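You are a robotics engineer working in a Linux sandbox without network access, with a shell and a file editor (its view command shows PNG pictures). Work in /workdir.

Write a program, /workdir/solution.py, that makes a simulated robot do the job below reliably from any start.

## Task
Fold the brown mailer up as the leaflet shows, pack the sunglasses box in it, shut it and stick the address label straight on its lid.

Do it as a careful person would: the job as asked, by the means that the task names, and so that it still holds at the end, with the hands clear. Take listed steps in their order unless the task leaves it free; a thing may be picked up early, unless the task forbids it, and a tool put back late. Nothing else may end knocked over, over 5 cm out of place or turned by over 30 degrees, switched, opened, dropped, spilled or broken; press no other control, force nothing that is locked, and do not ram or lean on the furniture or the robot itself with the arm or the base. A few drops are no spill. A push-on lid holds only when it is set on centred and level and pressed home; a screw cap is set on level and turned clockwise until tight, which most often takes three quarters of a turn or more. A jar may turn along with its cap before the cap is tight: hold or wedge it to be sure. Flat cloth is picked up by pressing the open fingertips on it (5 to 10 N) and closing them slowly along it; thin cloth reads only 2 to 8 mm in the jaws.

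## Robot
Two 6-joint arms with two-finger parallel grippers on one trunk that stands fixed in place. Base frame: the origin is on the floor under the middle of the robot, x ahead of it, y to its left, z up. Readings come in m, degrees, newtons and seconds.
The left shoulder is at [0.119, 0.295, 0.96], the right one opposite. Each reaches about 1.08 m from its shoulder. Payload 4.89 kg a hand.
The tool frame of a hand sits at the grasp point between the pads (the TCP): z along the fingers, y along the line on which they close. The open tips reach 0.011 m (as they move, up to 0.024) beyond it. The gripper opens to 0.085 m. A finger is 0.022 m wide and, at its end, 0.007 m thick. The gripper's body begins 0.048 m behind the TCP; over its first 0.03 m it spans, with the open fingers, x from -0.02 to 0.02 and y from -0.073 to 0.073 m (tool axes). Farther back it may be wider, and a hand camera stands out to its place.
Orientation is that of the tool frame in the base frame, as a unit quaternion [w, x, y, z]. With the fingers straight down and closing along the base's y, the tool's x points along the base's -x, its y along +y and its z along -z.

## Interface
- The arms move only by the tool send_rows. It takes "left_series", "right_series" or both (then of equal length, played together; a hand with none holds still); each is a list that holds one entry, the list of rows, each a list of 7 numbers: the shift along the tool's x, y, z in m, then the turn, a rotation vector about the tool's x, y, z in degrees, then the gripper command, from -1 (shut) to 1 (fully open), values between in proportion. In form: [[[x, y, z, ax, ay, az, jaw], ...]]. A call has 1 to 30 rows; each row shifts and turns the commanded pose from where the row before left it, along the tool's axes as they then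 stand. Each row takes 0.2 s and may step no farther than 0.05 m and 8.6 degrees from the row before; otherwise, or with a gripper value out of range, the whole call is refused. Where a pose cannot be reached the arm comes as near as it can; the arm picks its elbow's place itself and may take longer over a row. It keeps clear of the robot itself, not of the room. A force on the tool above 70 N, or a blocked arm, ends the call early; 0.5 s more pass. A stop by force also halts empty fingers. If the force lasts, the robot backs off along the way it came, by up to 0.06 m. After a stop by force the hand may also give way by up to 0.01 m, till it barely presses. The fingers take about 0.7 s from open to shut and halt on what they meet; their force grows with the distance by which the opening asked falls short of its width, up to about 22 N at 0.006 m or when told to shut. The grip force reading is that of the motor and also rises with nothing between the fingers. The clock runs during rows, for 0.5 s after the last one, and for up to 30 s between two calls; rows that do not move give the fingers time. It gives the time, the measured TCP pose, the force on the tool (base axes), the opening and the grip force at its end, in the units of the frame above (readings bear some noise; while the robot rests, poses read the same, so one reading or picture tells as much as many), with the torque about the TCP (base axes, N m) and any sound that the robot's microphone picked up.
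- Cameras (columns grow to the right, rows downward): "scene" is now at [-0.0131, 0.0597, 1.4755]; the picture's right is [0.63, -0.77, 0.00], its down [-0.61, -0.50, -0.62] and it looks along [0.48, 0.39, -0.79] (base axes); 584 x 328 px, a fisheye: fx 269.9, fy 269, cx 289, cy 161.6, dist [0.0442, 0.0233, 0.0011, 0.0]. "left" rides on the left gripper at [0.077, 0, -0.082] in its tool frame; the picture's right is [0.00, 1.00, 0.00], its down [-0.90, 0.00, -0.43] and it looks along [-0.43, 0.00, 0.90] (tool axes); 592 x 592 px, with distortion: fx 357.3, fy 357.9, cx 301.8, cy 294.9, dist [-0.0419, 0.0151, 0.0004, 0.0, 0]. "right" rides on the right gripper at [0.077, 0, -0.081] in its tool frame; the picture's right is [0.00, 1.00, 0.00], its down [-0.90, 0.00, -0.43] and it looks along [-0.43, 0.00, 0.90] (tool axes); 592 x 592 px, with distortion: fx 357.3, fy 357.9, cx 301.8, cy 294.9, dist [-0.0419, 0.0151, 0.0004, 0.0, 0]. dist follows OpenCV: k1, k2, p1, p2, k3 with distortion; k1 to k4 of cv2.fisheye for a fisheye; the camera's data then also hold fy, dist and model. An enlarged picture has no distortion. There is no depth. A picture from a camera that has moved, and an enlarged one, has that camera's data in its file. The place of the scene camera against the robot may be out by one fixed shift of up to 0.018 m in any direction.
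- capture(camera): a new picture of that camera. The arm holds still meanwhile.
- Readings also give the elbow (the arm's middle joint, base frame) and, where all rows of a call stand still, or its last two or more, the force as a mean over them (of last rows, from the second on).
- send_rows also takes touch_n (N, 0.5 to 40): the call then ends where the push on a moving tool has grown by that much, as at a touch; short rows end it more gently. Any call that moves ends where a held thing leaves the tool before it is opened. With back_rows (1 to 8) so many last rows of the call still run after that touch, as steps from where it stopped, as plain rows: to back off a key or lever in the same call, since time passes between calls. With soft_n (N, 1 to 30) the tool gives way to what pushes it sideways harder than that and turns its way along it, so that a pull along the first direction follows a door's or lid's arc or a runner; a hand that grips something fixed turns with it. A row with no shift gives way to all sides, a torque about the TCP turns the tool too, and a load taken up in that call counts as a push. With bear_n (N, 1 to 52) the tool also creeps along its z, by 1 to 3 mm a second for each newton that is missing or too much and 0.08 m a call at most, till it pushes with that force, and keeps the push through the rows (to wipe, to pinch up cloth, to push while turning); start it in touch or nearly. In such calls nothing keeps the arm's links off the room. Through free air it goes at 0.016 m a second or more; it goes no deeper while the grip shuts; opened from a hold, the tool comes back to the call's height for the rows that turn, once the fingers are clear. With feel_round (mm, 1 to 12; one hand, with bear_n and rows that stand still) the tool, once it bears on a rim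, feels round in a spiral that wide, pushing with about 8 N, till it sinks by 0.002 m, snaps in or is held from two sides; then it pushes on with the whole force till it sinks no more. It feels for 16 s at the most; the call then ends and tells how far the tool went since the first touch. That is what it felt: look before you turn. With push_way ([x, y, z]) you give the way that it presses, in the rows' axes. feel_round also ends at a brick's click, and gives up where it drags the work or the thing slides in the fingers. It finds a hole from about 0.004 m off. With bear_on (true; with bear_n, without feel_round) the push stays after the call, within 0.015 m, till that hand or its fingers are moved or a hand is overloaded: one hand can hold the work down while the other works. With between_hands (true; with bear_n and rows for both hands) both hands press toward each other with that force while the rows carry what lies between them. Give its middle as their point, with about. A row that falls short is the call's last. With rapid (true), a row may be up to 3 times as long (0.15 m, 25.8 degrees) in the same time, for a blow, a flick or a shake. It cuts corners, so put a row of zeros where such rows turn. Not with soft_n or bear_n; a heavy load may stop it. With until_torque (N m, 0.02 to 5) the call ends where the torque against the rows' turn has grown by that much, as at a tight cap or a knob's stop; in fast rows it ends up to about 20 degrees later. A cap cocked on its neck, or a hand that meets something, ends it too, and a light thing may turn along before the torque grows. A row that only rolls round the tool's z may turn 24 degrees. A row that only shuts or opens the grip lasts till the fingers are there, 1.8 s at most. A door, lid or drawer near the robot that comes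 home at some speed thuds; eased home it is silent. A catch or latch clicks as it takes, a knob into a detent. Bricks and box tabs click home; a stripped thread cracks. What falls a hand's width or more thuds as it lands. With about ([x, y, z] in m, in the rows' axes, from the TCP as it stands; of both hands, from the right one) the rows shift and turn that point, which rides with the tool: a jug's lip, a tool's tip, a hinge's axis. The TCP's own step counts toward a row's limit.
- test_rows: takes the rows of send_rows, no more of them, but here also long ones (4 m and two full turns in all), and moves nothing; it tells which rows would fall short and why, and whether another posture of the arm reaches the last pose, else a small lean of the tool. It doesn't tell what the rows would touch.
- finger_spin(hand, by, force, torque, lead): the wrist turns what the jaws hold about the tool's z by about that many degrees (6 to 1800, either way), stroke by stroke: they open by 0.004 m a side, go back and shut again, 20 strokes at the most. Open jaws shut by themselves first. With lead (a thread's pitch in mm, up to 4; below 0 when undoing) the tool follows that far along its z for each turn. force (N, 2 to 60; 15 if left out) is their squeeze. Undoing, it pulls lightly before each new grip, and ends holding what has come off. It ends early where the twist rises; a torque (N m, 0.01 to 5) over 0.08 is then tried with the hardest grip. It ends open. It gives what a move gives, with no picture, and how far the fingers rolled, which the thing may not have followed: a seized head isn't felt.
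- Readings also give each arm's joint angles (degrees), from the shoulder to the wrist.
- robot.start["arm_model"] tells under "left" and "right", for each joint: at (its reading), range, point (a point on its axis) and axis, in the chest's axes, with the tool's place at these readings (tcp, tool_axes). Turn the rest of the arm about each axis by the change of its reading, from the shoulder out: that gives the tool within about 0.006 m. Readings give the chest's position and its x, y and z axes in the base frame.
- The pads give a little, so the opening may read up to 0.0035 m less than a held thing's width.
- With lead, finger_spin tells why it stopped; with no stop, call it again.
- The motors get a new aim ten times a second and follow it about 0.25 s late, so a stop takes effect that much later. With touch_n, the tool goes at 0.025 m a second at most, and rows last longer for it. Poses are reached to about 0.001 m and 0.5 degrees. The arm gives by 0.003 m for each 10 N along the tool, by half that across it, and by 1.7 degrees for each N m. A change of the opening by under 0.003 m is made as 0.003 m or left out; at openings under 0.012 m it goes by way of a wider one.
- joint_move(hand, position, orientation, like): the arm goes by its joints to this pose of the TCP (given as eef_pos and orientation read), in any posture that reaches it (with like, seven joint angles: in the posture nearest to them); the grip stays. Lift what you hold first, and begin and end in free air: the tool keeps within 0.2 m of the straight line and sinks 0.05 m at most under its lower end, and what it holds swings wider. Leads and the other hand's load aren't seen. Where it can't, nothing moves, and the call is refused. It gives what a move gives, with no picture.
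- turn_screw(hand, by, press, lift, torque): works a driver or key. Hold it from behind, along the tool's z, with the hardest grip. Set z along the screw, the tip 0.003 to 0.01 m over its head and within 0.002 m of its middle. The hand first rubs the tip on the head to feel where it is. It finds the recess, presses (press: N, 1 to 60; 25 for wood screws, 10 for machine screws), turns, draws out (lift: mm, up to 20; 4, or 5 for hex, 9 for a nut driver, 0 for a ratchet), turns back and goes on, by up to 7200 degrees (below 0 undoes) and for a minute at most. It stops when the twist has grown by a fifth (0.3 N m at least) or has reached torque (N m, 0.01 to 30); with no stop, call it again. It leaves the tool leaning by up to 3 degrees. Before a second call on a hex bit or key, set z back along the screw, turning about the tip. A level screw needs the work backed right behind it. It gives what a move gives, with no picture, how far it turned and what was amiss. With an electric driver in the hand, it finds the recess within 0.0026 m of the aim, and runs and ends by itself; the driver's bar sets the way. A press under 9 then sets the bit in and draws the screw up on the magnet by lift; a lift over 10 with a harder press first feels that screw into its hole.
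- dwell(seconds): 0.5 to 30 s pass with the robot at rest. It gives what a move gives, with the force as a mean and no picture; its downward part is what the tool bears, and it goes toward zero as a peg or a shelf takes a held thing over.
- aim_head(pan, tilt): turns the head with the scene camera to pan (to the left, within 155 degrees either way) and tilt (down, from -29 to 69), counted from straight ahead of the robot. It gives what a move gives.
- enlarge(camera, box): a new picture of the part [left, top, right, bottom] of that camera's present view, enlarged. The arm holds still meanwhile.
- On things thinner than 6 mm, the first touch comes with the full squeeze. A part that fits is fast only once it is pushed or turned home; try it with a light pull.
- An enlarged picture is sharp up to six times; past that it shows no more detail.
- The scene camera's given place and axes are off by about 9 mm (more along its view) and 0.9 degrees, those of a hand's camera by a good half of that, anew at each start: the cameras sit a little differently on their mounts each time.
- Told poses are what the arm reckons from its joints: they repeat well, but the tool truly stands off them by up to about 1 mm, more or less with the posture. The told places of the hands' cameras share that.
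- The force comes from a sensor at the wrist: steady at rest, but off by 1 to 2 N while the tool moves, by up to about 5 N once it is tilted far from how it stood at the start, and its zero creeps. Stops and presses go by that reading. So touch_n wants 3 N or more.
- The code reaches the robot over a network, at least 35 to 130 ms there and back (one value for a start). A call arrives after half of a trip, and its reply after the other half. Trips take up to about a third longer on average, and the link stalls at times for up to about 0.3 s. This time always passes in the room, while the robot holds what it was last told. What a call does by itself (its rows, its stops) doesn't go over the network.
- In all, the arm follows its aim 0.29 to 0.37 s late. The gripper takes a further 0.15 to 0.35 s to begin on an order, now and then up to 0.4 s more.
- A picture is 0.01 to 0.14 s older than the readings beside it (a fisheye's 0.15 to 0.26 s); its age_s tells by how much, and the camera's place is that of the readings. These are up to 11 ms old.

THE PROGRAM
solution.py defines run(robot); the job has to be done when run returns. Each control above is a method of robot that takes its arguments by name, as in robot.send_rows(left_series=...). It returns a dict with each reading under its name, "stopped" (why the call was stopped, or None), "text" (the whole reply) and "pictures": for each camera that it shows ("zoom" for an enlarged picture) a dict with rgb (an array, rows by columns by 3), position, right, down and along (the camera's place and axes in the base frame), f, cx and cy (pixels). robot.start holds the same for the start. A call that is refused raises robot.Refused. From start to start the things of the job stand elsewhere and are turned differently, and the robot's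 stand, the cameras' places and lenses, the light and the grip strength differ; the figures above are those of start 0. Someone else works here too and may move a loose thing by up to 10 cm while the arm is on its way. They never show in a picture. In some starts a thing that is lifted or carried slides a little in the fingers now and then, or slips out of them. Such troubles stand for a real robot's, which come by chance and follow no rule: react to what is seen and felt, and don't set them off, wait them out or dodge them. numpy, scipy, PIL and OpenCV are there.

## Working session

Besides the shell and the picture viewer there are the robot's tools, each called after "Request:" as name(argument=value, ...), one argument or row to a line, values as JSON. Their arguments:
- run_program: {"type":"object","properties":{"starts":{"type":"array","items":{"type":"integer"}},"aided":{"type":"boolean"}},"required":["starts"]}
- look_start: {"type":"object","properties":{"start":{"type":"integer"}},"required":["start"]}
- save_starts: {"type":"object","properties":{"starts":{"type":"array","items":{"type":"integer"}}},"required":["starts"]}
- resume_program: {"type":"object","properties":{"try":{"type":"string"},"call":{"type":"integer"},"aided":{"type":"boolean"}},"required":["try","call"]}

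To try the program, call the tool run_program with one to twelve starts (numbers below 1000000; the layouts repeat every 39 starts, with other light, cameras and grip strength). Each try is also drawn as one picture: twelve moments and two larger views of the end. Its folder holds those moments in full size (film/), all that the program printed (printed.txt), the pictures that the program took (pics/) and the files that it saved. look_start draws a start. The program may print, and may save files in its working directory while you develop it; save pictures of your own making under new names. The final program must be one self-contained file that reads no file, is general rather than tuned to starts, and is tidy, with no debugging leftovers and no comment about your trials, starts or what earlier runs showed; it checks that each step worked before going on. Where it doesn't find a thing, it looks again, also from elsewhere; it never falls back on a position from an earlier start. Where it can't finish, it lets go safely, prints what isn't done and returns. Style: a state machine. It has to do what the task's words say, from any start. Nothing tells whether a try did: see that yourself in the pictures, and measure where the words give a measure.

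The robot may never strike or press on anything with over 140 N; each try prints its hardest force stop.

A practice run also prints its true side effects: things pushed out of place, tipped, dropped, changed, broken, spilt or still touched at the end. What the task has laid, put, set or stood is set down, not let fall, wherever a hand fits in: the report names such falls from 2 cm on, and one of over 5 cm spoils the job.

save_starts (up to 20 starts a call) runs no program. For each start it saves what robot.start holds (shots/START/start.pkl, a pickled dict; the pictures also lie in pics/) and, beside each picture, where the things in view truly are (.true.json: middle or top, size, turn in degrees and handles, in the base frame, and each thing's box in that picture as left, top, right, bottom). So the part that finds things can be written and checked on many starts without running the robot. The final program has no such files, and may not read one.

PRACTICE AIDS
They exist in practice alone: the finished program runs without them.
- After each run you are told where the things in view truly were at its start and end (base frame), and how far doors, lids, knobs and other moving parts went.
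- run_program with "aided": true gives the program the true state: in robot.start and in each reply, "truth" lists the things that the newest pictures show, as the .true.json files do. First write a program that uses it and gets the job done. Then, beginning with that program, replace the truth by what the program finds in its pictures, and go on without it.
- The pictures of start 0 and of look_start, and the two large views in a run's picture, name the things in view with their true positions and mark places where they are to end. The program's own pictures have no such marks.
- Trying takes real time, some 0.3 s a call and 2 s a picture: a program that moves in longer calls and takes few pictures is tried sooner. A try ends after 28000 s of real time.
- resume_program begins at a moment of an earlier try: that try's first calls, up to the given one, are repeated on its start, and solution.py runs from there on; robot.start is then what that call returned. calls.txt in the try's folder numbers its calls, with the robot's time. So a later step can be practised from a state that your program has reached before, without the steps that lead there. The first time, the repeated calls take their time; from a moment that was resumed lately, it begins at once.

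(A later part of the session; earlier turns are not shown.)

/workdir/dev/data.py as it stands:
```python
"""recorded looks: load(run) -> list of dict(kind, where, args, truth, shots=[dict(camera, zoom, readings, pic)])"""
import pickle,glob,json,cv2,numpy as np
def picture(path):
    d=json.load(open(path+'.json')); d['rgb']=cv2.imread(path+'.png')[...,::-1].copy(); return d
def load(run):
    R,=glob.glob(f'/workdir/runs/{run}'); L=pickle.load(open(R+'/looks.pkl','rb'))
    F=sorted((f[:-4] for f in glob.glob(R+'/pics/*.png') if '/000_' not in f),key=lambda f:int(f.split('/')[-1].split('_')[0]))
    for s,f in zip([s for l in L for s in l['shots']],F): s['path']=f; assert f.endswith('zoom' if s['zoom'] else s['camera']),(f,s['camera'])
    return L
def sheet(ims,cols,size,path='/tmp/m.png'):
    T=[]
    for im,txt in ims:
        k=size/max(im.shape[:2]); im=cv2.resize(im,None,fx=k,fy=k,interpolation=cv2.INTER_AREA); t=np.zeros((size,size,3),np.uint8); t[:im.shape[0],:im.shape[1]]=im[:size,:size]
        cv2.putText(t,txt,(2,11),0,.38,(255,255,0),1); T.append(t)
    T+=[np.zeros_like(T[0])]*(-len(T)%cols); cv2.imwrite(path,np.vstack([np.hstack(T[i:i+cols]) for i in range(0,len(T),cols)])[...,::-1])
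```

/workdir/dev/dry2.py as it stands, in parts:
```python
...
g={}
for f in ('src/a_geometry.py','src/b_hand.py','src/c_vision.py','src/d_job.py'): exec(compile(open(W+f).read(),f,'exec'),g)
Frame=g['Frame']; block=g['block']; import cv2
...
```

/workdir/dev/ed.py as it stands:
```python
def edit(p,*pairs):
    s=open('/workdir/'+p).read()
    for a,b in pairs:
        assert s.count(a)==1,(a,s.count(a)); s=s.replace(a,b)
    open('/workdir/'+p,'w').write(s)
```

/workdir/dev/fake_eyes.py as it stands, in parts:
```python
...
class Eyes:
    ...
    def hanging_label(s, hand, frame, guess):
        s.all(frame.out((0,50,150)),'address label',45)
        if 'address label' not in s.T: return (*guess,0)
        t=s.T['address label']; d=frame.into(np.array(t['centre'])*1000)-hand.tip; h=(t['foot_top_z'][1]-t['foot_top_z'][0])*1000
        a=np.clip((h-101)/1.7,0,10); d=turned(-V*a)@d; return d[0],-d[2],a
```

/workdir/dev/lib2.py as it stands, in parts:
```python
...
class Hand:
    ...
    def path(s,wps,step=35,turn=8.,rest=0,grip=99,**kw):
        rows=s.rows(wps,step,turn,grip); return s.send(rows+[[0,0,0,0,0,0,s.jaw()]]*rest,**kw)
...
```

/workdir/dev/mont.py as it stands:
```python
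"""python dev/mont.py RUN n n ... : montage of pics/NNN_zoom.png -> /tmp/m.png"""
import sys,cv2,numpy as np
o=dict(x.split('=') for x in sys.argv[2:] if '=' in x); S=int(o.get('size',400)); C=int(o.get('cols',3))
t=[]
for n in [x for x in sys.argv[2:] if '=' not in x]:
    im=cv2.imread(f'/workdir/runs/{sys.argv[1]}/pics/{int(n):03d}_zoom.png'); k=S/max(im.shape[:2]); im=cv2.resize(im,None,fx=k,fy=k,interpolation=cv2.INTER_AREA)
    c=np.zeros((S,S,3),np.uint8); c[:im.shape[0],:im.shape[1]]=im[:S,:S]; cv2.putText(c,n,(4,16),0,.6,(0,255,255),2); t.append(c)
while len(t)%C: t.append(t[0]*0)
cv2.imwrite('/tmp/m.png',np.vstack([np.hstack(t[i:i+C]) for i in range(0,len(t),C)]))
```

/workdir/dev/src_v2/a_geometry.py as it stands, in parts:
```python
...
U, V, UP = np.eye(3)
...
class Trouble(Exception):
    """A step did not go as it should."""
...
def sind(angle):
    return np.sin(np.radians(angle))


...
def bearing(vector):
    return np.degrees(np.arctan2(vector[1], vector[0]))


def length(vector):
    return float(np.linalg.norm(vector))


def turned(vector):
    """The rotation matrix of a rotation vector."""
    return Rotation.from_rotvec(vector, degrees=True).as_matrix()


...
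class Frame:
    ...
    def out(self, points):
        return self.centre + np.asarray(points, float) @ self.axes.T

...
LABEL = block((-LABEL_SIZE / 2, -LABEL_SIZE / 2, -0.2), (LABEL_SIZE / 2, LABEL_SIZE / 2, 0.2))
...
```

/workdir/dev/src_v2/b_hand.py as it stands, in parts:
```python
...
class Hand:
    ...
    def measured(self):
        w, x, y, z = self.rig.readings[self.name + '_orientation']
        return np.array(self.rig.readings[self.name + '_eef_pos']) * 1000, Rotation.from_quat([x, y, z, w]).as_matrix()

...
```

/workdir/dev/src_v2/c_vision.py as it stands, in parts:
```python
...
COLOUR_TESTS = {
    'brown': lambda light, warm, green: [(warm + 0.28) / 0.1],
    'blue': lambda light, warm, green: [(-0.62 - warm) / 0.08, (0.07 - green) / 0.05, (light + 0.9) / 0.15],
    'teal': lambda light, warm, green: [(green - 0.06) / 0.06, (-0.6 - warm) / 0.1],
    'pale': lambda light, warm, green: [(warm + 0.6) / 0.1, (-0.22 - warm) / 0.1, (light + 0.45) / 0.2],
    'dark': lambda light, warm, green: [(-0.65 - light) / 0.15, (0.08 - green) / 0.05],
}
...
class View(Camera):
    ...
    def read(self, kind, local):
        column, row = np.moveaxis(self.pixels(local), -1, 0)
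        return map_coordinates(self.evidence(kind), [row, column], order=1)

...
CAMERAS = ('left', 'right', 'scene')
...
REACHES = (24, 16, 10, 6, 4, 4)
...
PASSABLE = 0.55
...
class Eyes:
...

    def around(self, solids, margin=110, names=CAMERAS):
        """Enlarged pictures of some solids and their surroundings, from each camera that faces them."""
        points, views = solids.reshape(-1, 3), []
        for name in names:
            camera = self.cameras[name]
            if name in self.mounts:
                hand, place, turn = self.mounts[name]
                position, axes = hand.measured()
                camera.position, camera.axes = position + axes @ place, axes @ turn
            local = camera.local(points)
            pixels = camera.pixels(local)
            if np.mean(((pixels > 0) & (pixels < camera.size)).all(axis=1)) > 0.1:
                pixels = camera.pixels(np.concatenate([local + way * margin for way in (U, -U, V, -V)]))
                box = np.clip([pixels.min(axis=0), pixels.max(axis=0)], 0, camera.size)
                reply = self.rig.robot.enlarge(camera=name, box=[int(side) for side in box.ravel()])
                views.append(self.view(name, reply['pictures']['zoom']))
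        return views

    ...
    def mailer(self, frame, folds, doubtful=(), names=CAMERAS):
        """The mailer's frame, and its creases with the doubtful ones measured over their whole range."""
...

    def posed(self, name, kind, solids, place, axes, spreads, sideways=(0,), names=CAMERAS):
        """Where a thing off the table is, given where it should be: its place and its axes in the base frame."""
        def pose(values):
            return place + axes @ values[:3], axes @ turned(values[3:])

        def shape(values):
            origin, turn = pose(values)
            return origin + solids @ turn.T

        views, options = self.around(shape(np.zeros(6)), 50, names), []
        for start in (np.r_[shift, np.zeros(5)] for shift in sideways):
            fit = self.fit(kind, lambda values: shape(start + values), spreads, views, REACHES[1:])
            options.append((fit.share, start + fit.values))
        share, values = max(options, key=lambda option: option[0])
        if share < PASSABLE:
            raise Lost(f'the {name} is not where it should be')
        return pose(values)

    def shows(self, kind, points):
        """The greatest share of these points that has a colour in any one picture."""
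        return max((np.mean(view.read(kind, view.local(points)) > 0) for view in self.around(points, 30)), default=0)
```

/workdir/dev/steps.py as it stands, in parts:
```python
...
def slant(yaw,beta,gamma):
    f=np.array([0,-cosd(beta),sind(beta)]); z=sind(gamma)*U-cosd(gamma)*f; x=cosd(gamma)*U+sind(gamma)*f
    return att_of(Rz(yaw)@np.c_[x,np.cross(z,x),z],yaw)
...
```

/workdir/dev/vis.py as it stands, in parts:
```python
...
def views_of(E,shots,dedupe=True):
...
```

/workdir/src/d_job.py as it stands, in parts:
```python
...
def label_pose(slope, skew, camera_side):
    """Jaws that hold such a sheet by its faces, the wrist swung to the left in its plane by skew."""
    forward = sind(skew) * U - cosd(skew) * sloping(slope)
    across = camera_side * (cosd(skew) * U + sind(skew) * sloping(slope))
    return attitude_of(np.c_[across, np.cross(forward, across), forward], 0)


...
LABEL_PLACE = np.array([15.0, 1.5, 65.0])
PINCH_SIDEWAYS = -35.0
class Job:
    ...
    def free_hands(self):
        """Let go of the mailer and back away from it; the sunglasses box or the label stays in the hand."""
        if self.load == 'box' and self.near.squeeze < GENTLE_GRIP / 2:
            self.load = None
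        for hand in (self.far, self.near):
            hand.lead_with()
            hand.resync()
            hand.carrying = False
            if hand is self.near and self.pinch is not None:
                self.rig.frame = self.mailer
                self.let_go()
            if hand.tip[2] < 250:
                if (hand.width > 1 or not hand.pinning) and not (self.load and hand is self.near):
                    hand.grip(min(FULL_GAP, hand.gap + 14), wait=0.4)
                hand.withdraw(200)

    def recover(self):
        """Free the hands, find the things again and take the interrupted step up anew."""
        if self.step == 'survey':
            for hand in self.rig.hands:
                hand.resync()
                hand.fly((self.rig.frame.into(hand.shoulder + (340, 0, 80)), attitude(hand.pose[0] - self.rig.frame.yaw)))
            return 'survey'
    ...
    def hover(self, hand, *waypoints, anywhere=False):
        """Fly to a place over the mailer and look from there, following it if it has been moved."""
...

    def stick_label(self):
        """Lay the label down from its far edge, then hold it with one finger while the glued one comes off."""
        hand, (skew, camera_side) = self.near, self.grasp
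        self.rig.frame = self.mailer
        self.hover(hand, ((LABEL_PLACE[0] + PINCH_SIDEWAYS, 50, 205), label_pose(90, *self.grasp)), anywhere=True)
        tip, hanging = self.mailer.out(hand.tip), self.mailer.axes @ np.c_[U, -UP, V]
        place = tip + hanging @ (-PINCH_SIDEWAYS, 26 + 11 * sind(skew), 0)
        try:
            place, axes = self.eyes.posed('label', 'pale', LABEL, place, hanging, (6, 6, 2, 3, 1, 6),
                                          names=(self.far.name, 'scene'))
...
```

View /tmp/m.png

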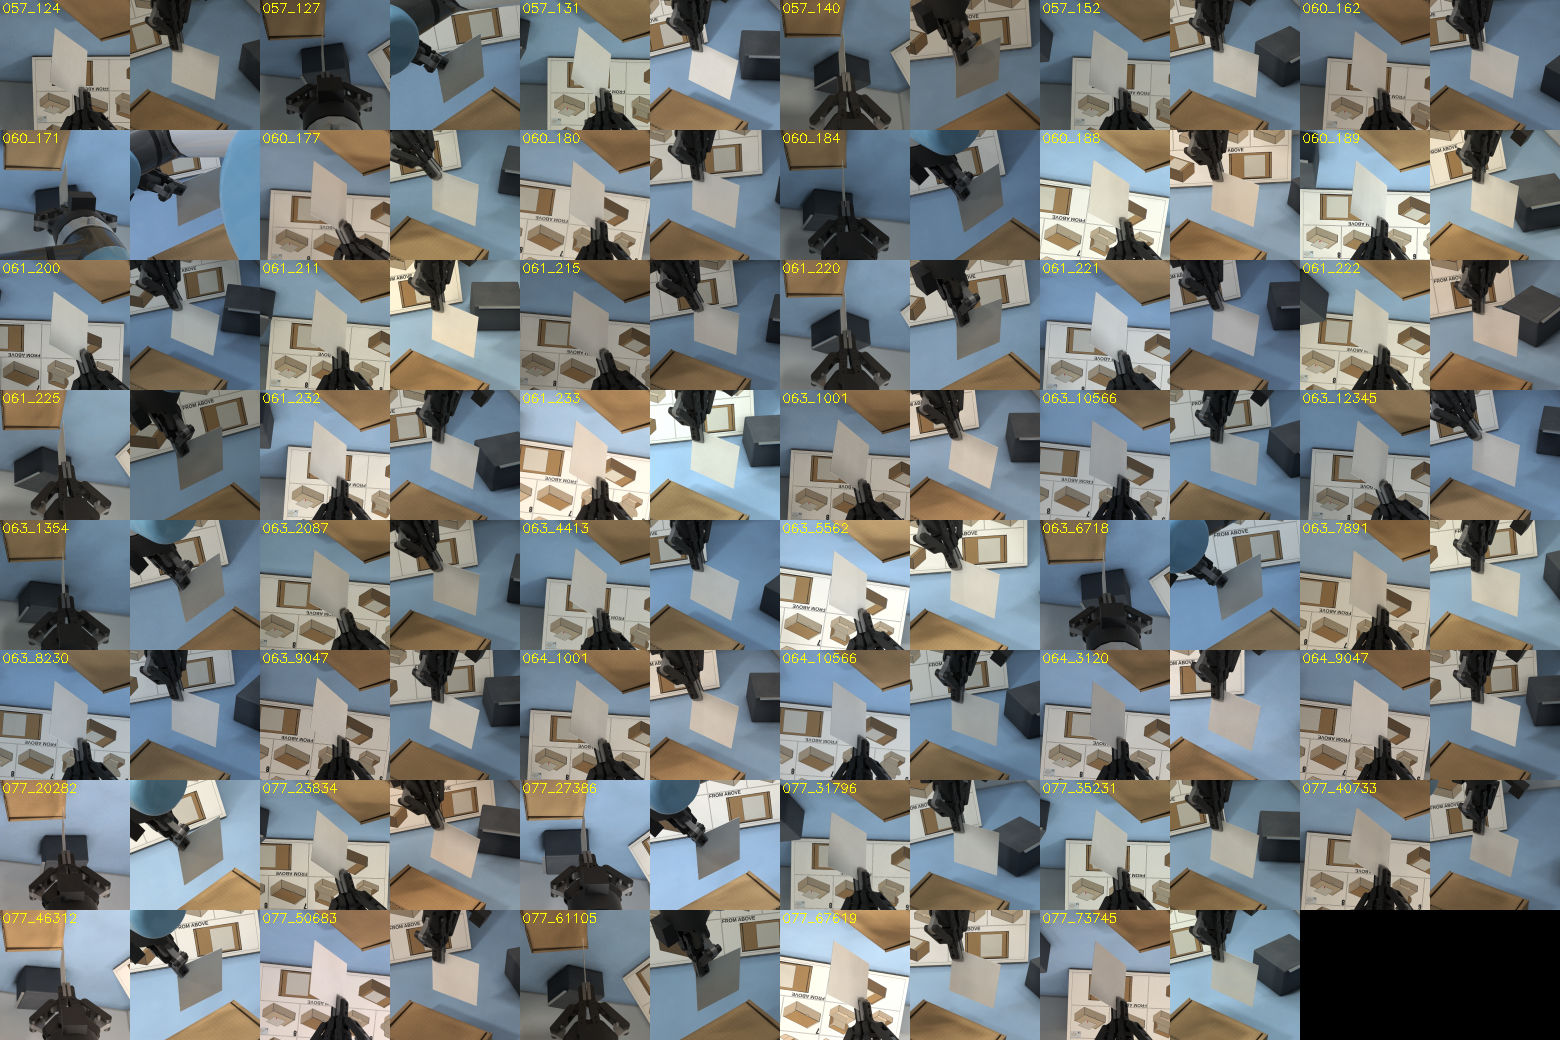

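```bash
cd /workdir && cat dev/vis.py; grep -n "posed\|shows(" src/d_job.py; cat dev/replay.py | head -40
```

```text
"""offline vision bench"""
import sys,time; sys.path.insert(0,'/workdir/dev')
from data import *; from layouts import truth,tb
for _f in ('a_geometry','b_hand','c_vision'): exec(compile(open(f'/workdir/src/{_f}.py').read(),_f,'exec'))
np.set_printoptions(precision=1,suppress=True,linewidth=220)
class Stub:
    def __init__(s,n): s.start=pickle.load(open(f'/workdir/shots/{n%39}/start.pkl','rb'))
def TF(t): return Frame(np.array(t['centre'])*1000,t['yaw'])
def FR(p): return Frame(np.array(p[1]),p[2])
def err(F,T,per=360): return np.r_[T.into(F.centre)[:2],wrap(F.yaw-T.yaw,per)]
def eyes_for(n): return Eyes(Rig(Stub(n)))
import re,os
def widths(path):
    W={'l':[(0,85.)],'r':[(0,85.)]}
    for line in open(os.path.dirname(os.path.dirname(path))+'/log.txt'):
        m=re.match(r'(\d+) t\d+ \S* ([lr]) \d+ tip .* w([\d.]+)',line)
        if m: W[m[2]].append((int(m[1]),float(m[3])))
    return W
def views_of(E,shots,dedupe=True):
    out=[]; shots=[s for s in shots if 'path' in s]
    if not shots: return []
    W=widths(shots[0]['path'])
    for i,s in enumerate(shots):
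        if dedupe and not s['zoom'] and i+1<len(shots) and shots[i+1]['zoom'] and shots[i+1]['camera']==s['camera']: continue
        p=picture(s['path']); r=s['readings']
        if 'left_eef_pos' not in r:
            r={}
            for h in('left','right'):
                o=min((t for t in shots if t['camera']==h),key=lambda t:abs(t['call']-s['call']+.4)); q=json.load(open(o['path']+'.json')); _,pl,tu=E.mounts[h]
                ax=np.array([q['right'],q['down'],q['along']]).T@tu.T; x,y,z,w=Rotation.from_matrix(ax).as_quat()
                r.update({h+'_eef_pos':np.array(q['position'])-ax@pl/1000,h+'_orientation':[w,x,y,z],h+'_gripper_width':[w for c,w in W[h[0]] if c<=s['call']][-1]/1000})
        E.rig.readings=r; v=E.view(s['camera'],p); v.rgb=p['rgb']; out.append(v)
    return out
def draw(v,solids,kind=None,mask=True):
    im=v.rgb.copy()
    if mask: im[v.hidden>0]=im[v.hidden>0]//2+np.array([60,0,60],np.uint8)
    l=v.local(solids); pl,n=outline(l,5,8); P=pl(l)
    if kind: i,o=v.contrast(kind,P,n,4); col=[(0,255,0) if a>0 and b<0 else (255,255,0) if a==0 or b==0 else (255,0,0) for a,b in zip(i,o)]
    for k,p in enumerate(v.pixels(P)): cv2.circle(im,(int(p[0]*16),int(p[1]*16)),22,col[k] if kind else (0,255,0),-1,cv2.LINE_AA,4)
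    return im
SHORT={'front':'fw','back':'bw','lid':'lid','tuck':'tuck'}; TN={'front':'front wall','back':'back wall','lid':'lid','tuck':'tuck flap'}
for s_,n_ in ((-1,'left'),(1,'right')):
    for k_,v_,c_ in (('front ear','front ear','fe'),('back ear','back ear','be'),('outer','outer wall','ow'),('top','wall top','wt'),('inner','inner wall','iw'),('wing','lid wing','wing')): TN[k_,s_]=n_+' '+v_; SHORT[k_,s_]=n_[0]+c_
def tfolds(l): return {k:l['truth'].get('brown mailer '+n,{}).get('now',0) for k,n in TN.items()}
def calibrated(L,n):
    E=eyes_for(n); l=[l for l in L if l['kind']=='calibrate'][0]; V_=views_of(E,l['shots']); cnt=lambda c:sum(v.name==c for v in V_); near=max(('left','right'),key=cnt)
    V_=[v for v in V_ if v.name==near]+[v for v in V_ if v.name!=near]; M=E.calibrate(V_,TF(truth(n%39)['brown mailer']).moved(10,5,1)); return E,V_,M
_fit=Eyes.fit
def _f2(s,*a,**k): r=_fit(s,*a,**k); s.shares=getattr(s,'shares',[])+[round(float(r[1]),2)]; return r
Eyes.fit=_f2
742:        return self.eyes.shows('teal', top) > 0.55
762:        place, axes = self.eyes.posed('sunglasses box', 'teal', BOX, tip + upright @ offset, upright,
900:            place, axes = self.eyes.posed('label', 'pale', LABEL, place, hanging, (6, 6, 2, 3, 1, 6),
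941:        _, axes = self.eyes.posed('label', 'pale', LABEL, self.mailer.out(LABEL_PLACE), self.mailer.axes,
exec(open('/workdir/dev/vis.py').read())
verbose='-v' in sys.argv
for learn in ((1,) if verbose else (0,1)):
  for run,n,last in (('043_start11',11,41),('043_start31',31,18),('042_start0',0,30),('042_start8',8,18)):
    L=load(run); E,_,M=calibrated(L,n); ER=[]
    if not learn: E.learn=lambda f:None
    for i,l in enumerate(L[5:last],5):
        V_=views_of(E,l['shots']); E.around=lambda *a,**k:V_; E.shares=[]; t0=time.time()
        if not V_: continue
        if l['kind']=='mailer':
            f0={k:l['args'][1].get(k,0) for k in CREASES}; F,f=E.mailer(FR(l['args'][0]),f0); T=TF(l['truth']['brown mailer']); tf=tfolds(l); ER.append(err(F,T))
            if verbose: print(i,l['where'].split('<')[1].split(':')[0],err(F,T),E.shares,' '.join('%s%.0f/%.0f(%.0f)'%(SHORT[k],f[k],tf[k],f0[k]) for k in CREASES if abs(f[k]-tf[k])>3.5))
        elif l['kind'] in('box','feeder'):
            F=getattr(E,l['kind'])(FR(l['args'][0])); print('  ',l['kind'],err(F,TF(l['truth']['sunglasses box' if l['kind']=='box' else 'address label']),180),E.shares)
    ER=np.array(ER); print(learn,run,'cal',err(M,TF(truth(n)['brown mailer'])),'rms',np.sqrt((ER**2).mean(0)).round(2).tolist(),'max',abs(ER).max(0))
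```

```bash
cd /workdir && cat > dev/hang2.py <<'E'
exec(open('/workdir/dev/vis.py').read())
import glob
from multiprocessing import Pool
COLOUR_TESTS['grey']=lambda light, warm, green: [(warm + 0.6) / 0.1, (-0.22 - warm) / 0.1, (light + 0.8) / 0.2]
def one(run):
    try: L=load(run)
    except Exception as e: return run+' no log'
    ls=[l for l in L if l['kind']=='posed' and 'stick_label' in l['where']]
    if not ls: return run+' -'
    l=ls[0]; f=sorted(glob.glob(f'/workdir/runs/{run}/state_*stick_label.pkl'))[0]
    class Load(pickle.Unpickler):
        def persistent_load(s,k): return {'robot':None,'readings':None,'big':None,'Job':type('Job',(),{})}.get(k,globals().get(k))
    J=Load(open(f,'rb')).load(); E=J.eyes; a=l['args']; out=run
    for kind,dark,only in (('pale',0,0),('pale',0,1),('pale',.3,1),('grey',0,1),('grey',.3,1)):
        keep={k:v.copy() for k,v in E.tints.items()}
        for v in E.tints.values(): v[0]+=dark
        V_=views_of(E,l['shots'])
        if only: V_=[v for v in V_ if abs((v.position-a[3])@a[4][:,2])/length(v.position-a[3])>.3]
        shape=lambda values:a[3]+a[4]@values[:3]+LABEL@(a[4]@turned(values[3:])).T
        fit=E.fit(kind,shape,(6,6,2,3,1,6),V_,REACHES[1:]); out+=' | %s %.2f %s'%(len(V_),fit.share,fit.values[[0,1,5]])
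        for k in keep: E.tints[k][:]=keep[k]
    return out
runs=[os.path.basename(r) for p in('057','060','061','064') for r in sorted(glob.glob(f'/workdir/runs/{p}_*'))]
for o in Pool(4).map(one,runs): print(o)
E
nproc; python dev/hang2.py
```

```text
2
057_start118 -
057_start124 | 2 0.77 [ 2.7  2.4 -0.9] | 2 0.77 [ 2.7  2.4 -0.9] | 2 0.77 [ 2.7  2.3 -0.9] | 2 0.77 [ 2.7  2.4 -0.9] | 2 0.77 [ 2.7  2.4 -0.9]
057_start127 | 2 0.65 [0.5 0.1 0.3] | 1 0.69 [ 0.1 -0.6  0.3] | 1 0.28 [ 0.2 -2.4  0.5] | 1 0.69 [ 0.1 -0.6  0.4] | 1 0.69 [ 0.1 -0.6  0.3]
057_start131 | 2 0.78 [-1.7  6.3  4.5] | 2 0.78 [-1.7  6.3  4.5] | 2 0.78 [-1.8  6.3  4.5] | 2 0.78 [-1.8  6.3  4.6] | 2 0.78 [-1.7  6.2  4.5]
057_start140 | 2 0.72 [-0.8  0.7  2.5] | 1 0.67 [-1.2  0.7  2.3] | 1 0.67 [-1.2  0.7  2.3] | 1 0.67 [-1.2  0.7  2.3] | 1 0.67 [-1.2  0.7  2.3]
057_start152 | 2 0.77 [ 2.2  2.1 -1.2] | 2 0.77 [ 2.2  2.1 -1.2] | 2 0.77 [ 2.1  2.2 -1.3] | 2 0.75 [ 2.4  2.1 -1.1] | 2 0.77 [ 2.2  2.1 -1.2]
060_start162 | 2 0.84 [ 0.6  0.7 -1.1] | 2 0.84 [ 0.6  0.7 -1.1] | 2 0.84 [ 0.6  0.7 -1.1] | 2 0.84 [ 0.6  0.7 -1.1] | 2 0.84 [ 0.6  0.7 -1.1]
060_start171 | 2 0.72 [ 2.  -0.7 -0.1] | 1 0.68 [ 1.6 -1.2  0.1] | 1 0.54 [ 1.3 -0.8 -0.3] | 1 0.64 [ 1.6 -1.2  0.1] | 1 0.64 [ 1.6 -1.2  0.1]
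060_start177 | 2 0.73 [ 0.6  0.4 -1. ] | 2 0.73 [ 0.6  0.4 -1. ] | 2 0.75 [ 0.6  0.3 -1. ] | 2 0.73 [ 0.6  0.4 -1. ] | 2 0.73 [ 0.6  0.4 -1. ]
060_start180 | 2 0.71 [ 0.3  0.3 -0.1] | 2 0.71 [ 0.3  0.3 -0.1] | 2 0.71 [ 0.3  0.3 -0.1] | 2 0.68 [ 0.3  0.3 -0.1] | 2 0.70 [ 0.3  0.3 -0.1]
060_start183 -
060_start184 | 2 0.63 [ 0.5 -1.2 -0.4] | 1 0.67 [-0.2 -2.3 -0.3] | 1 0.52 [1.9 0.5 1. ] | 1 0.67 [-0.2 -2.5 -0.2] | 1 0.67 [-0.2 -2.3 -0.3]
060_start188 | 2 0.70 [ 1.2 -0.5  0.2] | 2 0.70 [ 1.2 -0.5  0.2] | 2 0.70 [ 1.2 -0.5  0.3] | 2 0.69 [ 1.2 -0.5  0.3] | 2 0.70 [ 1.2 -0.5  0.2]
060_start189 | 2 0.80 [-0.4  0.8  1.4] | 2 0.80 [-0.4  0.8  1.4] | 2 0.79 [-0.7  1.1  1.2] | 2 0.72 [-0.3  0.9  1.3] | 2 0.80 [-0.4  0.9  1.4]
061_start200 | 2 0.75 [ 0.9 -2.6  1. ] | 2 0.75 [ 0.9 -2.6  1. ] | 2 0.75 [ 0.9 -2.6  1. ] | 2 0.72 [ 0.9 -2.6  1. ] | 2 0.74 [ 0.9 -2.6  1. ]
061_start211 | 2 0.73 [-0.2  2.   1.5] | 2 0.73 [-0.2  2.   1.5] | 2 0.73 [-0.2  2.   1.4] | 2 0.72 [-0.1  1.9  1.6] | 2 0.73 [-0.2  2.   1.5]
061_start215 | 2 0.66 [ 1.1 -0.1 -0.8] | 2 0.66 [ 1.1 -0.1 -0.8] | 2 0.68 [ 1.1 -0.1 -0.8] | 2 0.66 [ 1.  -0.1 -0.8] | 2 0.66 [ 1.1 -0.1 -0.8]
061_start220 | 2 0.76 [-1.4  3.1  4.3] | 1 0.69 [-1.7  3.2  4.1] | 1 0.39 [-1.3  2.9  3.7] | 1 0.69 [-1.7  3.2  4.1] | 1 0.69 [-1.7  3.2  4.1]
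061_start221 | 2 0.78 [-0.9  0.2  1.2] | 2 0.78 [-0.9  0.2  1.2] | 2 0.78 [-0.8  0.2  1.2] | 2 0.77 [-0.9  0.2  1.2] | 2 0.78 [-0.9  0.2  1.2]
061_start222 | 2 0.75 [0.8 0.7 1. ] | 2 0.75 [0.8 0.7 1. ] | 2 0.77 [0.6 1.  0.9] | 2 0.71 [0.8 0.9 1. ] | 2 0.73 [0.8 0.7 1. ]
061_start225 | 2 0.78 [ 0.5 -0.3  1.3] | 1 0.74 [ 0.2 -0.8  1.4] | 1 0.73 [ 0.3 -0.6  1.3] | 1 0.73 [ 0.2 -0.8  1.4] | 1 0.74 [ 0.2 -0.8  1.4]
061_start232 | 2 0.79 [0.2 1.5 2. ] | 2 0.79 [0.2 1.5 2. ] | 2 0.79 [-0.1  1.7  1.9] | 2 0.77 [0.2 1.5 2.1] | 2 0.79 [0.2 1.5 2.1]
061_start233 | 2 0.73 [-0.8  0.6  1.4] | 2 0.73 [-0.8  0.6  1.4] | 2 0.73 [-0.8  0.6  1.4] | 2 0.69 [-0.8  0.6  1.4] | 2 0.72 [-0.8  0.6  1.4]
064_start1001 | 2 0.75 [-0.5 -0.   1.6] | 2 0.75 [-0.5 -0.   1.6] | 2 0.75 [-0.6  0.   1.6] | 2 0.73 [-0.5  0.   1.6] | 2 0.75 [-0.5  0.   1.6]
064_start10566 | 2 0.73 [ 1.6 -1.  -1.7] | 2 0.73 [ 1.6 -1.  -1.7] | 2 0.73 [ 1.7 -1.  -1.7] | 2 0.72 [ 1.6 -1.  -1.7] | 2 0.73 [ 1.6 -1.  -1.7]
064_start3120 | 2 0.70 [ 0.5 -1.3 -1.7] | 2 0.70 [ 0.5 -1.3 -1.7] | 2 0.71 [ 0.5 -1.3 -1.7] | 2 0.69 [ 0.5 -1.3 -1.7] | 2 0.70 [ 0.5 -1.3 -1.7]
064_start9047 | 2 0.69 [0.7 0.5 1.4] | 2 0.69 [0.7 0.5 1.4] | 2 0.70 [0.7 0.4 1.4] | 2 0.69 [0.7 0.5 1.4] | 2 0.69 [0.7 0.5 1.4]
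```

```bash
cd /workdir && python - <<'E'
import sys; sys.path.insert(0,'dev')
from ed import edit
edit('src/c_vision.py',
("""    'dark': lambda""","""    'grey': lambda light, warm, green: [(warm + 0.6) / 0.1, (-0.22 - warm) / 0.1, (light + 0.75) / 0.2],
    'dark': lambda"""),
("spreads, sideways=(0,), names=CAMERAS):","spreads, sideways=(0,), names=CAMERAS, enough=PASSABLE):"),
("""        share, values = max(options, key=lambda option: option[0])
        if share < PASSABLE:""","""        share, values = max(options, key=lambda option: option[0])
        if share < enough:"""),
("""    def shows(self, kind, points):""","""    def hanging_label(self, place, axes, names):
        \"\"\"The same for the label, which shows its shaded back, partly in front of pale things, and is lost edge-on.\"\"\"
        ways = {name: self.camera(name).position - place for name in names}
        facing = [name for name, way in ways.items() if abs(way @ axes[:, 2]) > 0.25 * length(way)]
        return self.posed('label', 'grey', LABEL, place, axes, (6, 6, 2, 3, 1, 6), names=facing, enough=0.35)

    def shows(self, kind, points):"""),
("""    def around(self, solids, margin=110, names=CAMERAS):""","""    def camera(self, name):
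        \"\"\"A camera as it now stands.\"\"\"
        camera = self.cameras[name]
        if name in self.mounts:
            hand, place, turn = self.mounts[name]
            position, axes = hand.measured()
            camera.position, camera.axes = position + axes @ place, axes @ turn
        return camera

    def around(self, solids, margin=110, names=CAMERAS):"""),
("""            camera = self.cameras[name]
            if name in self.mounts:
                hand, place, turn = self.mounts[name]
                position, axes = hand.measured()
                camera.position, camera.axes = position + axes @ place, axes @ turn
            local = camera.local(points)""","""            camera = self.camera(name)
            local = camera.local(points)"""))
edit('src/d_job.py',
("""    def stick_label(self):
""","""    def inspect_label(self):
        \"\"\"Hold the label up over the mailer; tell how far its middle hangs beside and below the fingertips, and its slant.\"\"\"
        hand, self.rig.frame = self.near, self.mailer
        for v in (50, -15):
            self.hover(hand, ((LABEL_PLACE[0] + PINCH_SIDEWAYS, v, 205), label_pose(90, *self.grasp)), anywhere=True)
            tip, hanging = self.mailer.out(hand.tip), self.mailer.axes @ np.c_[U, -UP, V]
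            expected = tip + hanging @ (-PINCH_SIDEWAYS, 26 + 11 * sind(self.grasp[0]), 0)
            try:
                place, axes = self.eyes.hanging_label(expected, hanging, (self.far.name, 'scene'))
                return *((place - tip) @ axes)[:2], bearing(axes[:, 0] @ hanging)
            except Lost as lost:
                print(f'{lost}; looking again')
        self.load = None
        raise Trouble('the label is not in the hand')

    def stick_label(self):
"""),
("""        self.rig.frame = self.mailer
        self.hover(hand, ((LABEL_PLACE[0] + PINCH_SIDEWAYS, 50, 205), label_pose(90, *self.grasp)), anywhere=True)
        tip, hanging = self.mailer.out(hand.tip), self.mailer.axes @ np.c_[U, -UP, V]
        place = tip + hanging @ (-PINCH_SIDEWAYS, 26 + 11 * sind(skew), 0)
        try:
            place, axes = self.eyes.posed('label', 'pale', LABEL, place, hanging, (6, 6, 2, 3, 1, 6),
                                          names=(self.far.name, 'scene'))
        except Lost:
            self.load = None
            raise
        (sideways, down, _), slant = (place - tip) @ axes, bearing(axes[:, 0] @ hanging)
        skew += slant
""","""        sideways, down, slant = self.inspect_label()
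        skew += slant
"""))
E
cat runs/077_start40733/printed.txt; ls runs/077_start40733/pics/*zoom.png | tail -90 | xargs -n1 basename | cut -c1-3 | tr '\n' ' '; sed -n 775,832p src/d_job.py
```

```text
shut: the lid is not shut
The label lies 0.2 degrees from straight.
The mailer is folded, packed, shut and labelled.
326 329 330 335 336 344 345 352 353 361 362 364 365 371 372 381 382 383 385 386 387 394 395 396 398 399 400 402 403 404 414 415 416 417 418 419 425 426 427 428 429 430 431 432 433 435 436 437 441 442 457 458 459 464 465 466 467 468 469 471 472 473 478 479 491 492 493 496 497 498 500 501 502 514 515 516 517 518 520 521 522 532 533 534 555 556 557 558 559 560         return self.staged('square_wings')

    def square_wings(self):
        """Nudge in a wing that stands out so far that it would land on the side wall."""
        hand = self.near
        self.look(*[('wing', side) for side in SIDES])
        for side in SIDES:
            if self.folds['wing', side] < 89 and self.folds['lid'] < 25:
                self.folds['wing', side] = 93
                wing_tip = mailer_plates(self.folds)[list(PANELS).index(('wing', side)), 0, 4:6].mean(axis=0)
                spot = wing_tip + (side * 10, 8, -5)
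                beside, before = spot + side * 26 * U, ((side * 115, -70, 160),)
                hand.lead_with()
                hand.fly(hand.above(160), (*before, sided(side, 180, 24, 220), 0), (beside,))
                hand.move((spot,), step=4, wait=1)
                hand.fly((beside,), before, ((0, -120, 200), attitude(270)))
        return 'shut'

    def shut(self):
        """Bring the lid down, bend the tuck flap in behind the front wall and press the lid home."""
        hand, helper, side = self.near, self.far, self.far.side

        def leaning(angle):
            return attitude(90 - 90 * hand.side, angle, 90)

        def on_lid(lid, lean, gap=0):
            face = np.array([0, cosd(lid), sind(lid)])
            into = -hand.finger * tool_axes(leaning(lean))[:, 1] @ face
            return astride_tuck(lid, 0, 0)[0] + face * 7 * max(0, into, -into * (gap < 10)), leaning(lean), gap

        def astride(lid, tuck, reach):
            place, other = astride_tuck(lid, tuck, reach)
            span = other - place
            return place, leaning(np.degrees(np.arctan2(span[2], -span[1]))), length(span)

        ajar, bend = (48, 124) if self.folds['lid'] < 35 else (54, 136)
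        self.hold_down(helper, np.array([side * 101.5, 0, WALL_TOP - 4]), sided(side, 180, 30, 180), force=26)
        hand.lead_with(leaning(0), V)
        hand.fly(((0, -60, 290),), ((0, 95, 270), leaning(14), 0), on_lid(-12, 28))
        hand.move(*[on_lid(lid, np.interp(lid, (0, 48), (30, 45))) for lid in arc(-12, ajar, step=5)], step=8, wait=0.4)
        hand.move(on_lid(ajar, 45, astride(ajar, 40, 42)[2]), astride(ajar, 40, 42), grip=15)
        if helper.tip[2] < WALL_TOP - 16:
            raise Trouble('the mailer has slid from under the finger')
        hand.move(*[astride(ajar, tuck, np.interp(tuck, (70, 100), (42, 32))) for tuck in arc(40, bend, step=6)],
                  grip=4, wait=0.6)
        hand.move(*[astride(lid, bend, 32) for lid in arc(ajar, 69, step=3)], wait=0.4)
        hand.move(astride(69, 100, 32), on_lid(69, 0, 55), grip=6, turn=6, wait=0.2)
        hand.move(*[on_lid(lid, 0, 55) for lid in arc(69, 89, step=3)], wait=0.4)
        hand.press(12)
        hand.withdraw(200)
        helper.withdraw()
        self.stand_off(740)
        self.folds.update(lid=91, tuck=89)
        self.measure('lid')
        if self.folds['lid'] < 84:
            raise Trouble('the lid is not shut')
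        self.folds['lid'] = 91
        return 'peel_label'
```

```bash
cd /workdir && python dev/mont.py 077_start40733 400 402 403 404 414 415 416 417 418 419 427 433 436 441 442 457 458 459 size=300 cols=6; awk 'NR>=335 && NR<=400 {printf "%s %s %s | ", $1,$2,substr($4,1,1)}' runs/077_start40733/calls.txt
```

```text
335 623.0 s | 336 623.1 e | 337 623.1 e | 338 623.2 e | 339 628.6 s | 340 628.6 e | 341 628.7 e | 342 628.8 e | 343 630.9 s | 344 633.3 s | 345 635.6 s | 346 637.5 s | 347 639.7 s | 348 639.8 e | 349 639.8 e | 350 639.9 e | 351 642.4 s | 352 642.5 e | 353 642.5 e | 354 642.6 e | 355 644.3 s | 356 644.4 e | 357 644.4 e | 358 644.5 e | 359 645.6 s | 360 647.5 s | 361 649.5 s | 362 651.0 s | 363 652.5 s | 364 653.9 s | 365 655.8 s | 366 661.1 s | 367 662.9 s | 368 663.0 e | 369 663.0 e | 370 663.1 e | 371 663.6 e | 372 663.7 e | 373 663.7 e | 374 665.5 s | 375 670.3 s | 376 671.8 s | 377 675.3 s | 378 675.3 e | 379 675.4 e | 380 675.5 e | 381 675.6 e | 382 675.7 e | 383 675.8 e | 384 675.9 e | 385 675.9 e | 386 676.0 e | 387 680.5 s | 388 680.5 e | 389 680.6 e | 390 680.7 e | 391 682.1 s | 392 686.9 s | 393 689.1 s | 394 689.2 e | 395 689.3 e | 396 697.9 s | 397 699.8 s | 398 703.6 s | 399 706.2 s | 400 710.8 s | 
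```

View /tmp/m.png

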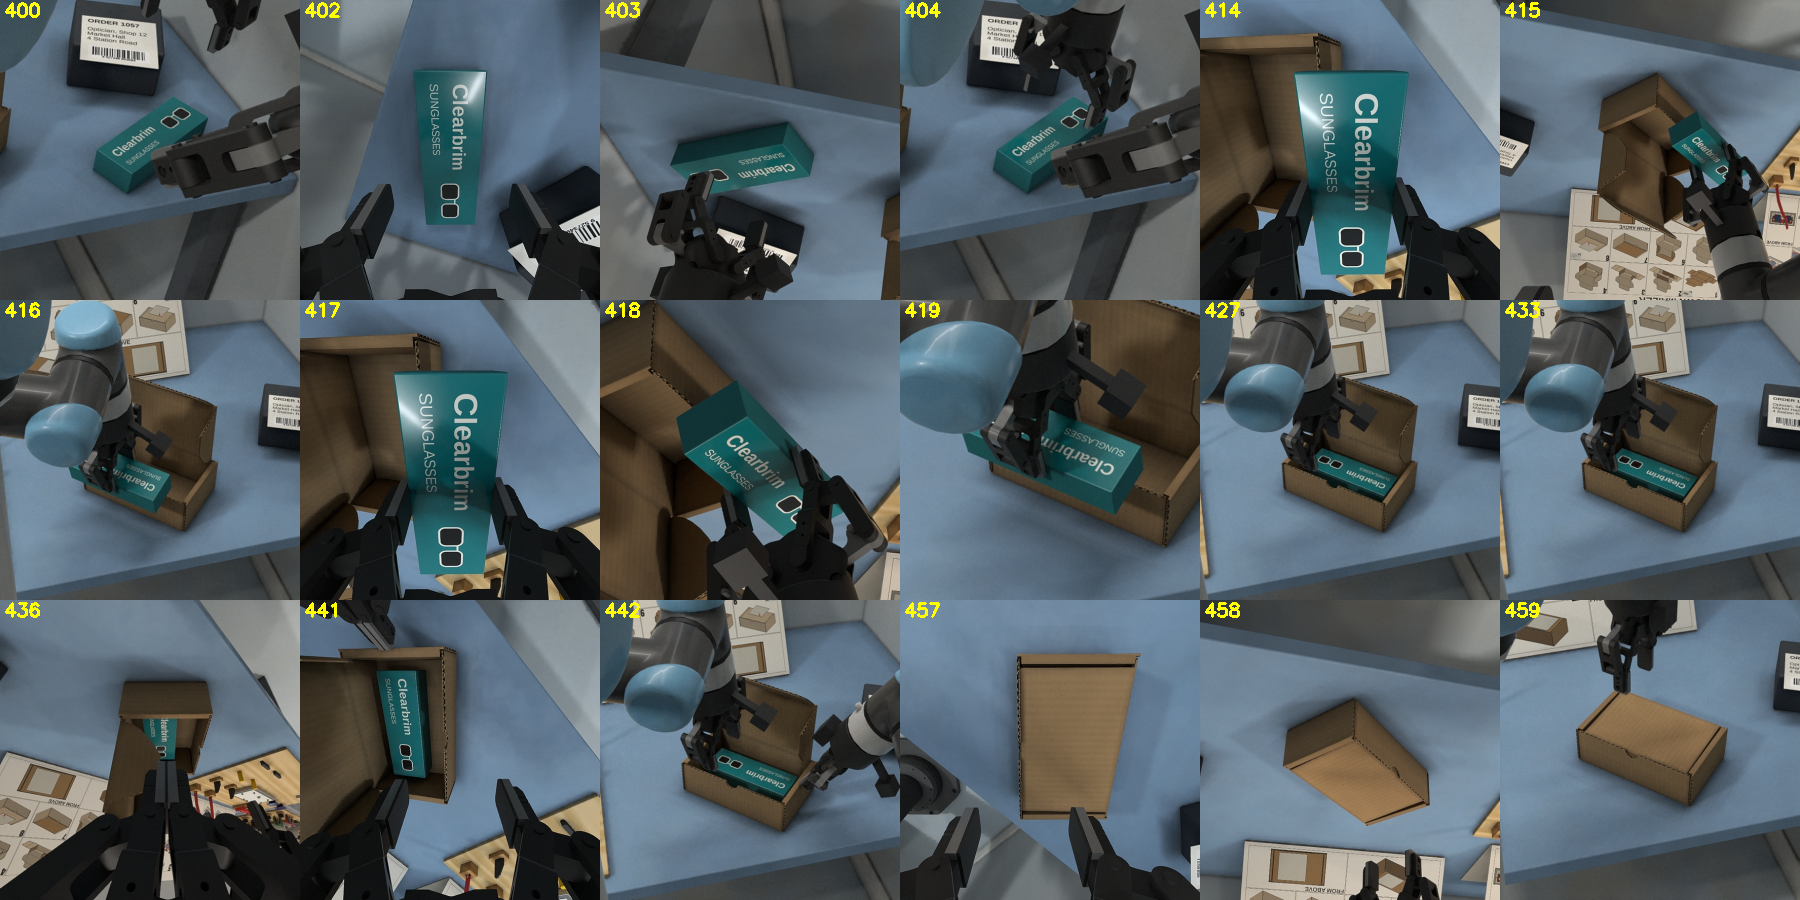

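```bash
cd /workdir && python dev/mont.py 077_start40733 457 458 459 491 492 493 size=560 cols=3; awk 'NR>=396 && NR<=440 {printf "%s %s %s | ", $1,$2,substr($4,1,1)}' runs/077_start40733/calls.txt; grep -h "SEE mailer" runs/06[014]_*/log.txt | grep -c . ; for r in runs/057_* runs/06[014]_*; do grep -B1 "===== peel_label" $r/log.txt | grep SEE | head -1 | cut -c1-120; done
```

```text
396 697.9 s | 397 699.8 s | 398 703.6 s | 399 706.2 s | 400 710.8 s | 401 711.7 s | 402 714.5 s | 403 717.6 s | 404 720.3 s | 405 722.6 s | 406 724.4 s | 407 726.1 s | 408 729.7 s | 409 729.8 e | 410 729.9 e | 411 729.9 e | 412 732.8 s | 413 734.1 s | 414 735.3 s | 415 739.2 s | 416 739.3 e | 417 739.3 e | 418 739.4 e | 419 739.7 e | 420 739.8 e | 421 739.9 e | 422 743.9 s | 423 744.0 e | 424 744.1 e | 425 744.1 e | 426 745.5 s | 427 750.6 s | 428 752.9 s | 429 753.0 e | 430 753.0 e | 431 759.7 s | 432 763.7 s | 433 766.5 s | 434 771.4 s | 435 773.8 s | 436 777.3 s | 437 780.0 s | 438 782.2 s | 439 784.1 s | 440 785.7 s | 1091
380 SEE mailer [-441 171 -48] err 1.7 -0.4 -0.4  cpu0.2 | 
347 SEE mailer [-444 165 -55] err -0.4 -0.8 0.1  cpu0.2 | 
353 SEE mailer [-442 162 22] err 0.5 -0.2 0.0 lid85 cpu0.2 | 
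355 SEE mailer [-447 165 -54] err -2.2 -0.0 0.1  cpu0.2 | 
355 SEE mailer [-442 164 25] err 1.0 -0.3 0.3 lid89 cpu0.2 | 
343 SEE mailer [-447 165 -53] err 0.4 0.2 0.0  cpu0.2 | 
387 SEE mailer [-444 166 -48] err -0.5 1.5 -0.0  cpu0.3 | 
377 SEE mailer [-442 162 16] err -0.3 -0.3 0.1 lid89 cpu0.3 | 
356 SEE mailer [-444 163 -50] err 1.5 2.7 0.1  cpu0.3 | 
343 SEE mailer [-441 165 -52] err 1.8 2.0 0.0  cpu0.3 | 
356 SEE mailer [-443 162 -48] err 1.1 0.6 -0.3 lid89 cpu0.3 | 
355 SEE mailer [-441 163 22] err 0.9 -0.4 -0.2 lid89 cpu0.3 | 
343 SEE mailer [-444 163 -44] err 0.7 -0.6 -0.4  cpu0.3 | 
333 SEE mailer [-443 165 -55] err -1.3 0.8 -0.5  cpu0.2 | 
384 SEE mailer [-451 160 -52] err 0.2 -0.3 0.6  cpu0.3 | 
357 SEE mailer [-442 161 -52] err 1.5 0.4 0.4  cpu0.3 | 
353 SEE mailer [-444 162 -48] err -1.7 1.3 0.1  cpu0.2 | 
367 SEE mailer [-440 161 20] err 0.6 -0.6 0.1 lid89 cpu0.2 | 
375 SEE mailer [-444 166 -53] err -0.1 1.6 0.4  cpu0.2 | 
355 SEE mailer [-445 162 -48] err 0.2 0.8 0.5  cpu0.2 | 
353 SEE mailer [-441 166 20] err 1.1 -1.2 -0.3 lid89 cpu0.2 | 
372 SEE mailer [-443 164 -54] err 1.0 0.7 -0.0  cpu0.2 | 
357 SEE mailer [-441 163 -51] err 1.4 2.1 -0.5  cpu0.2 | 
355 SEE mailer [-442 165 -54] err 1.3 2.1 0.3  cpu0.2 | 
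450 SEE mailer [-445 165 -46] err -0.8 1.0 0.3  cpu0.3 | 
381 SEE mailer [-447 160 -51] err 1.6 -0.1 0.3  cpu0.2 | 
356 SEE mailer [-451 160 -47] err -1.5 1.0 -0.3  cpu0.2 | 
```

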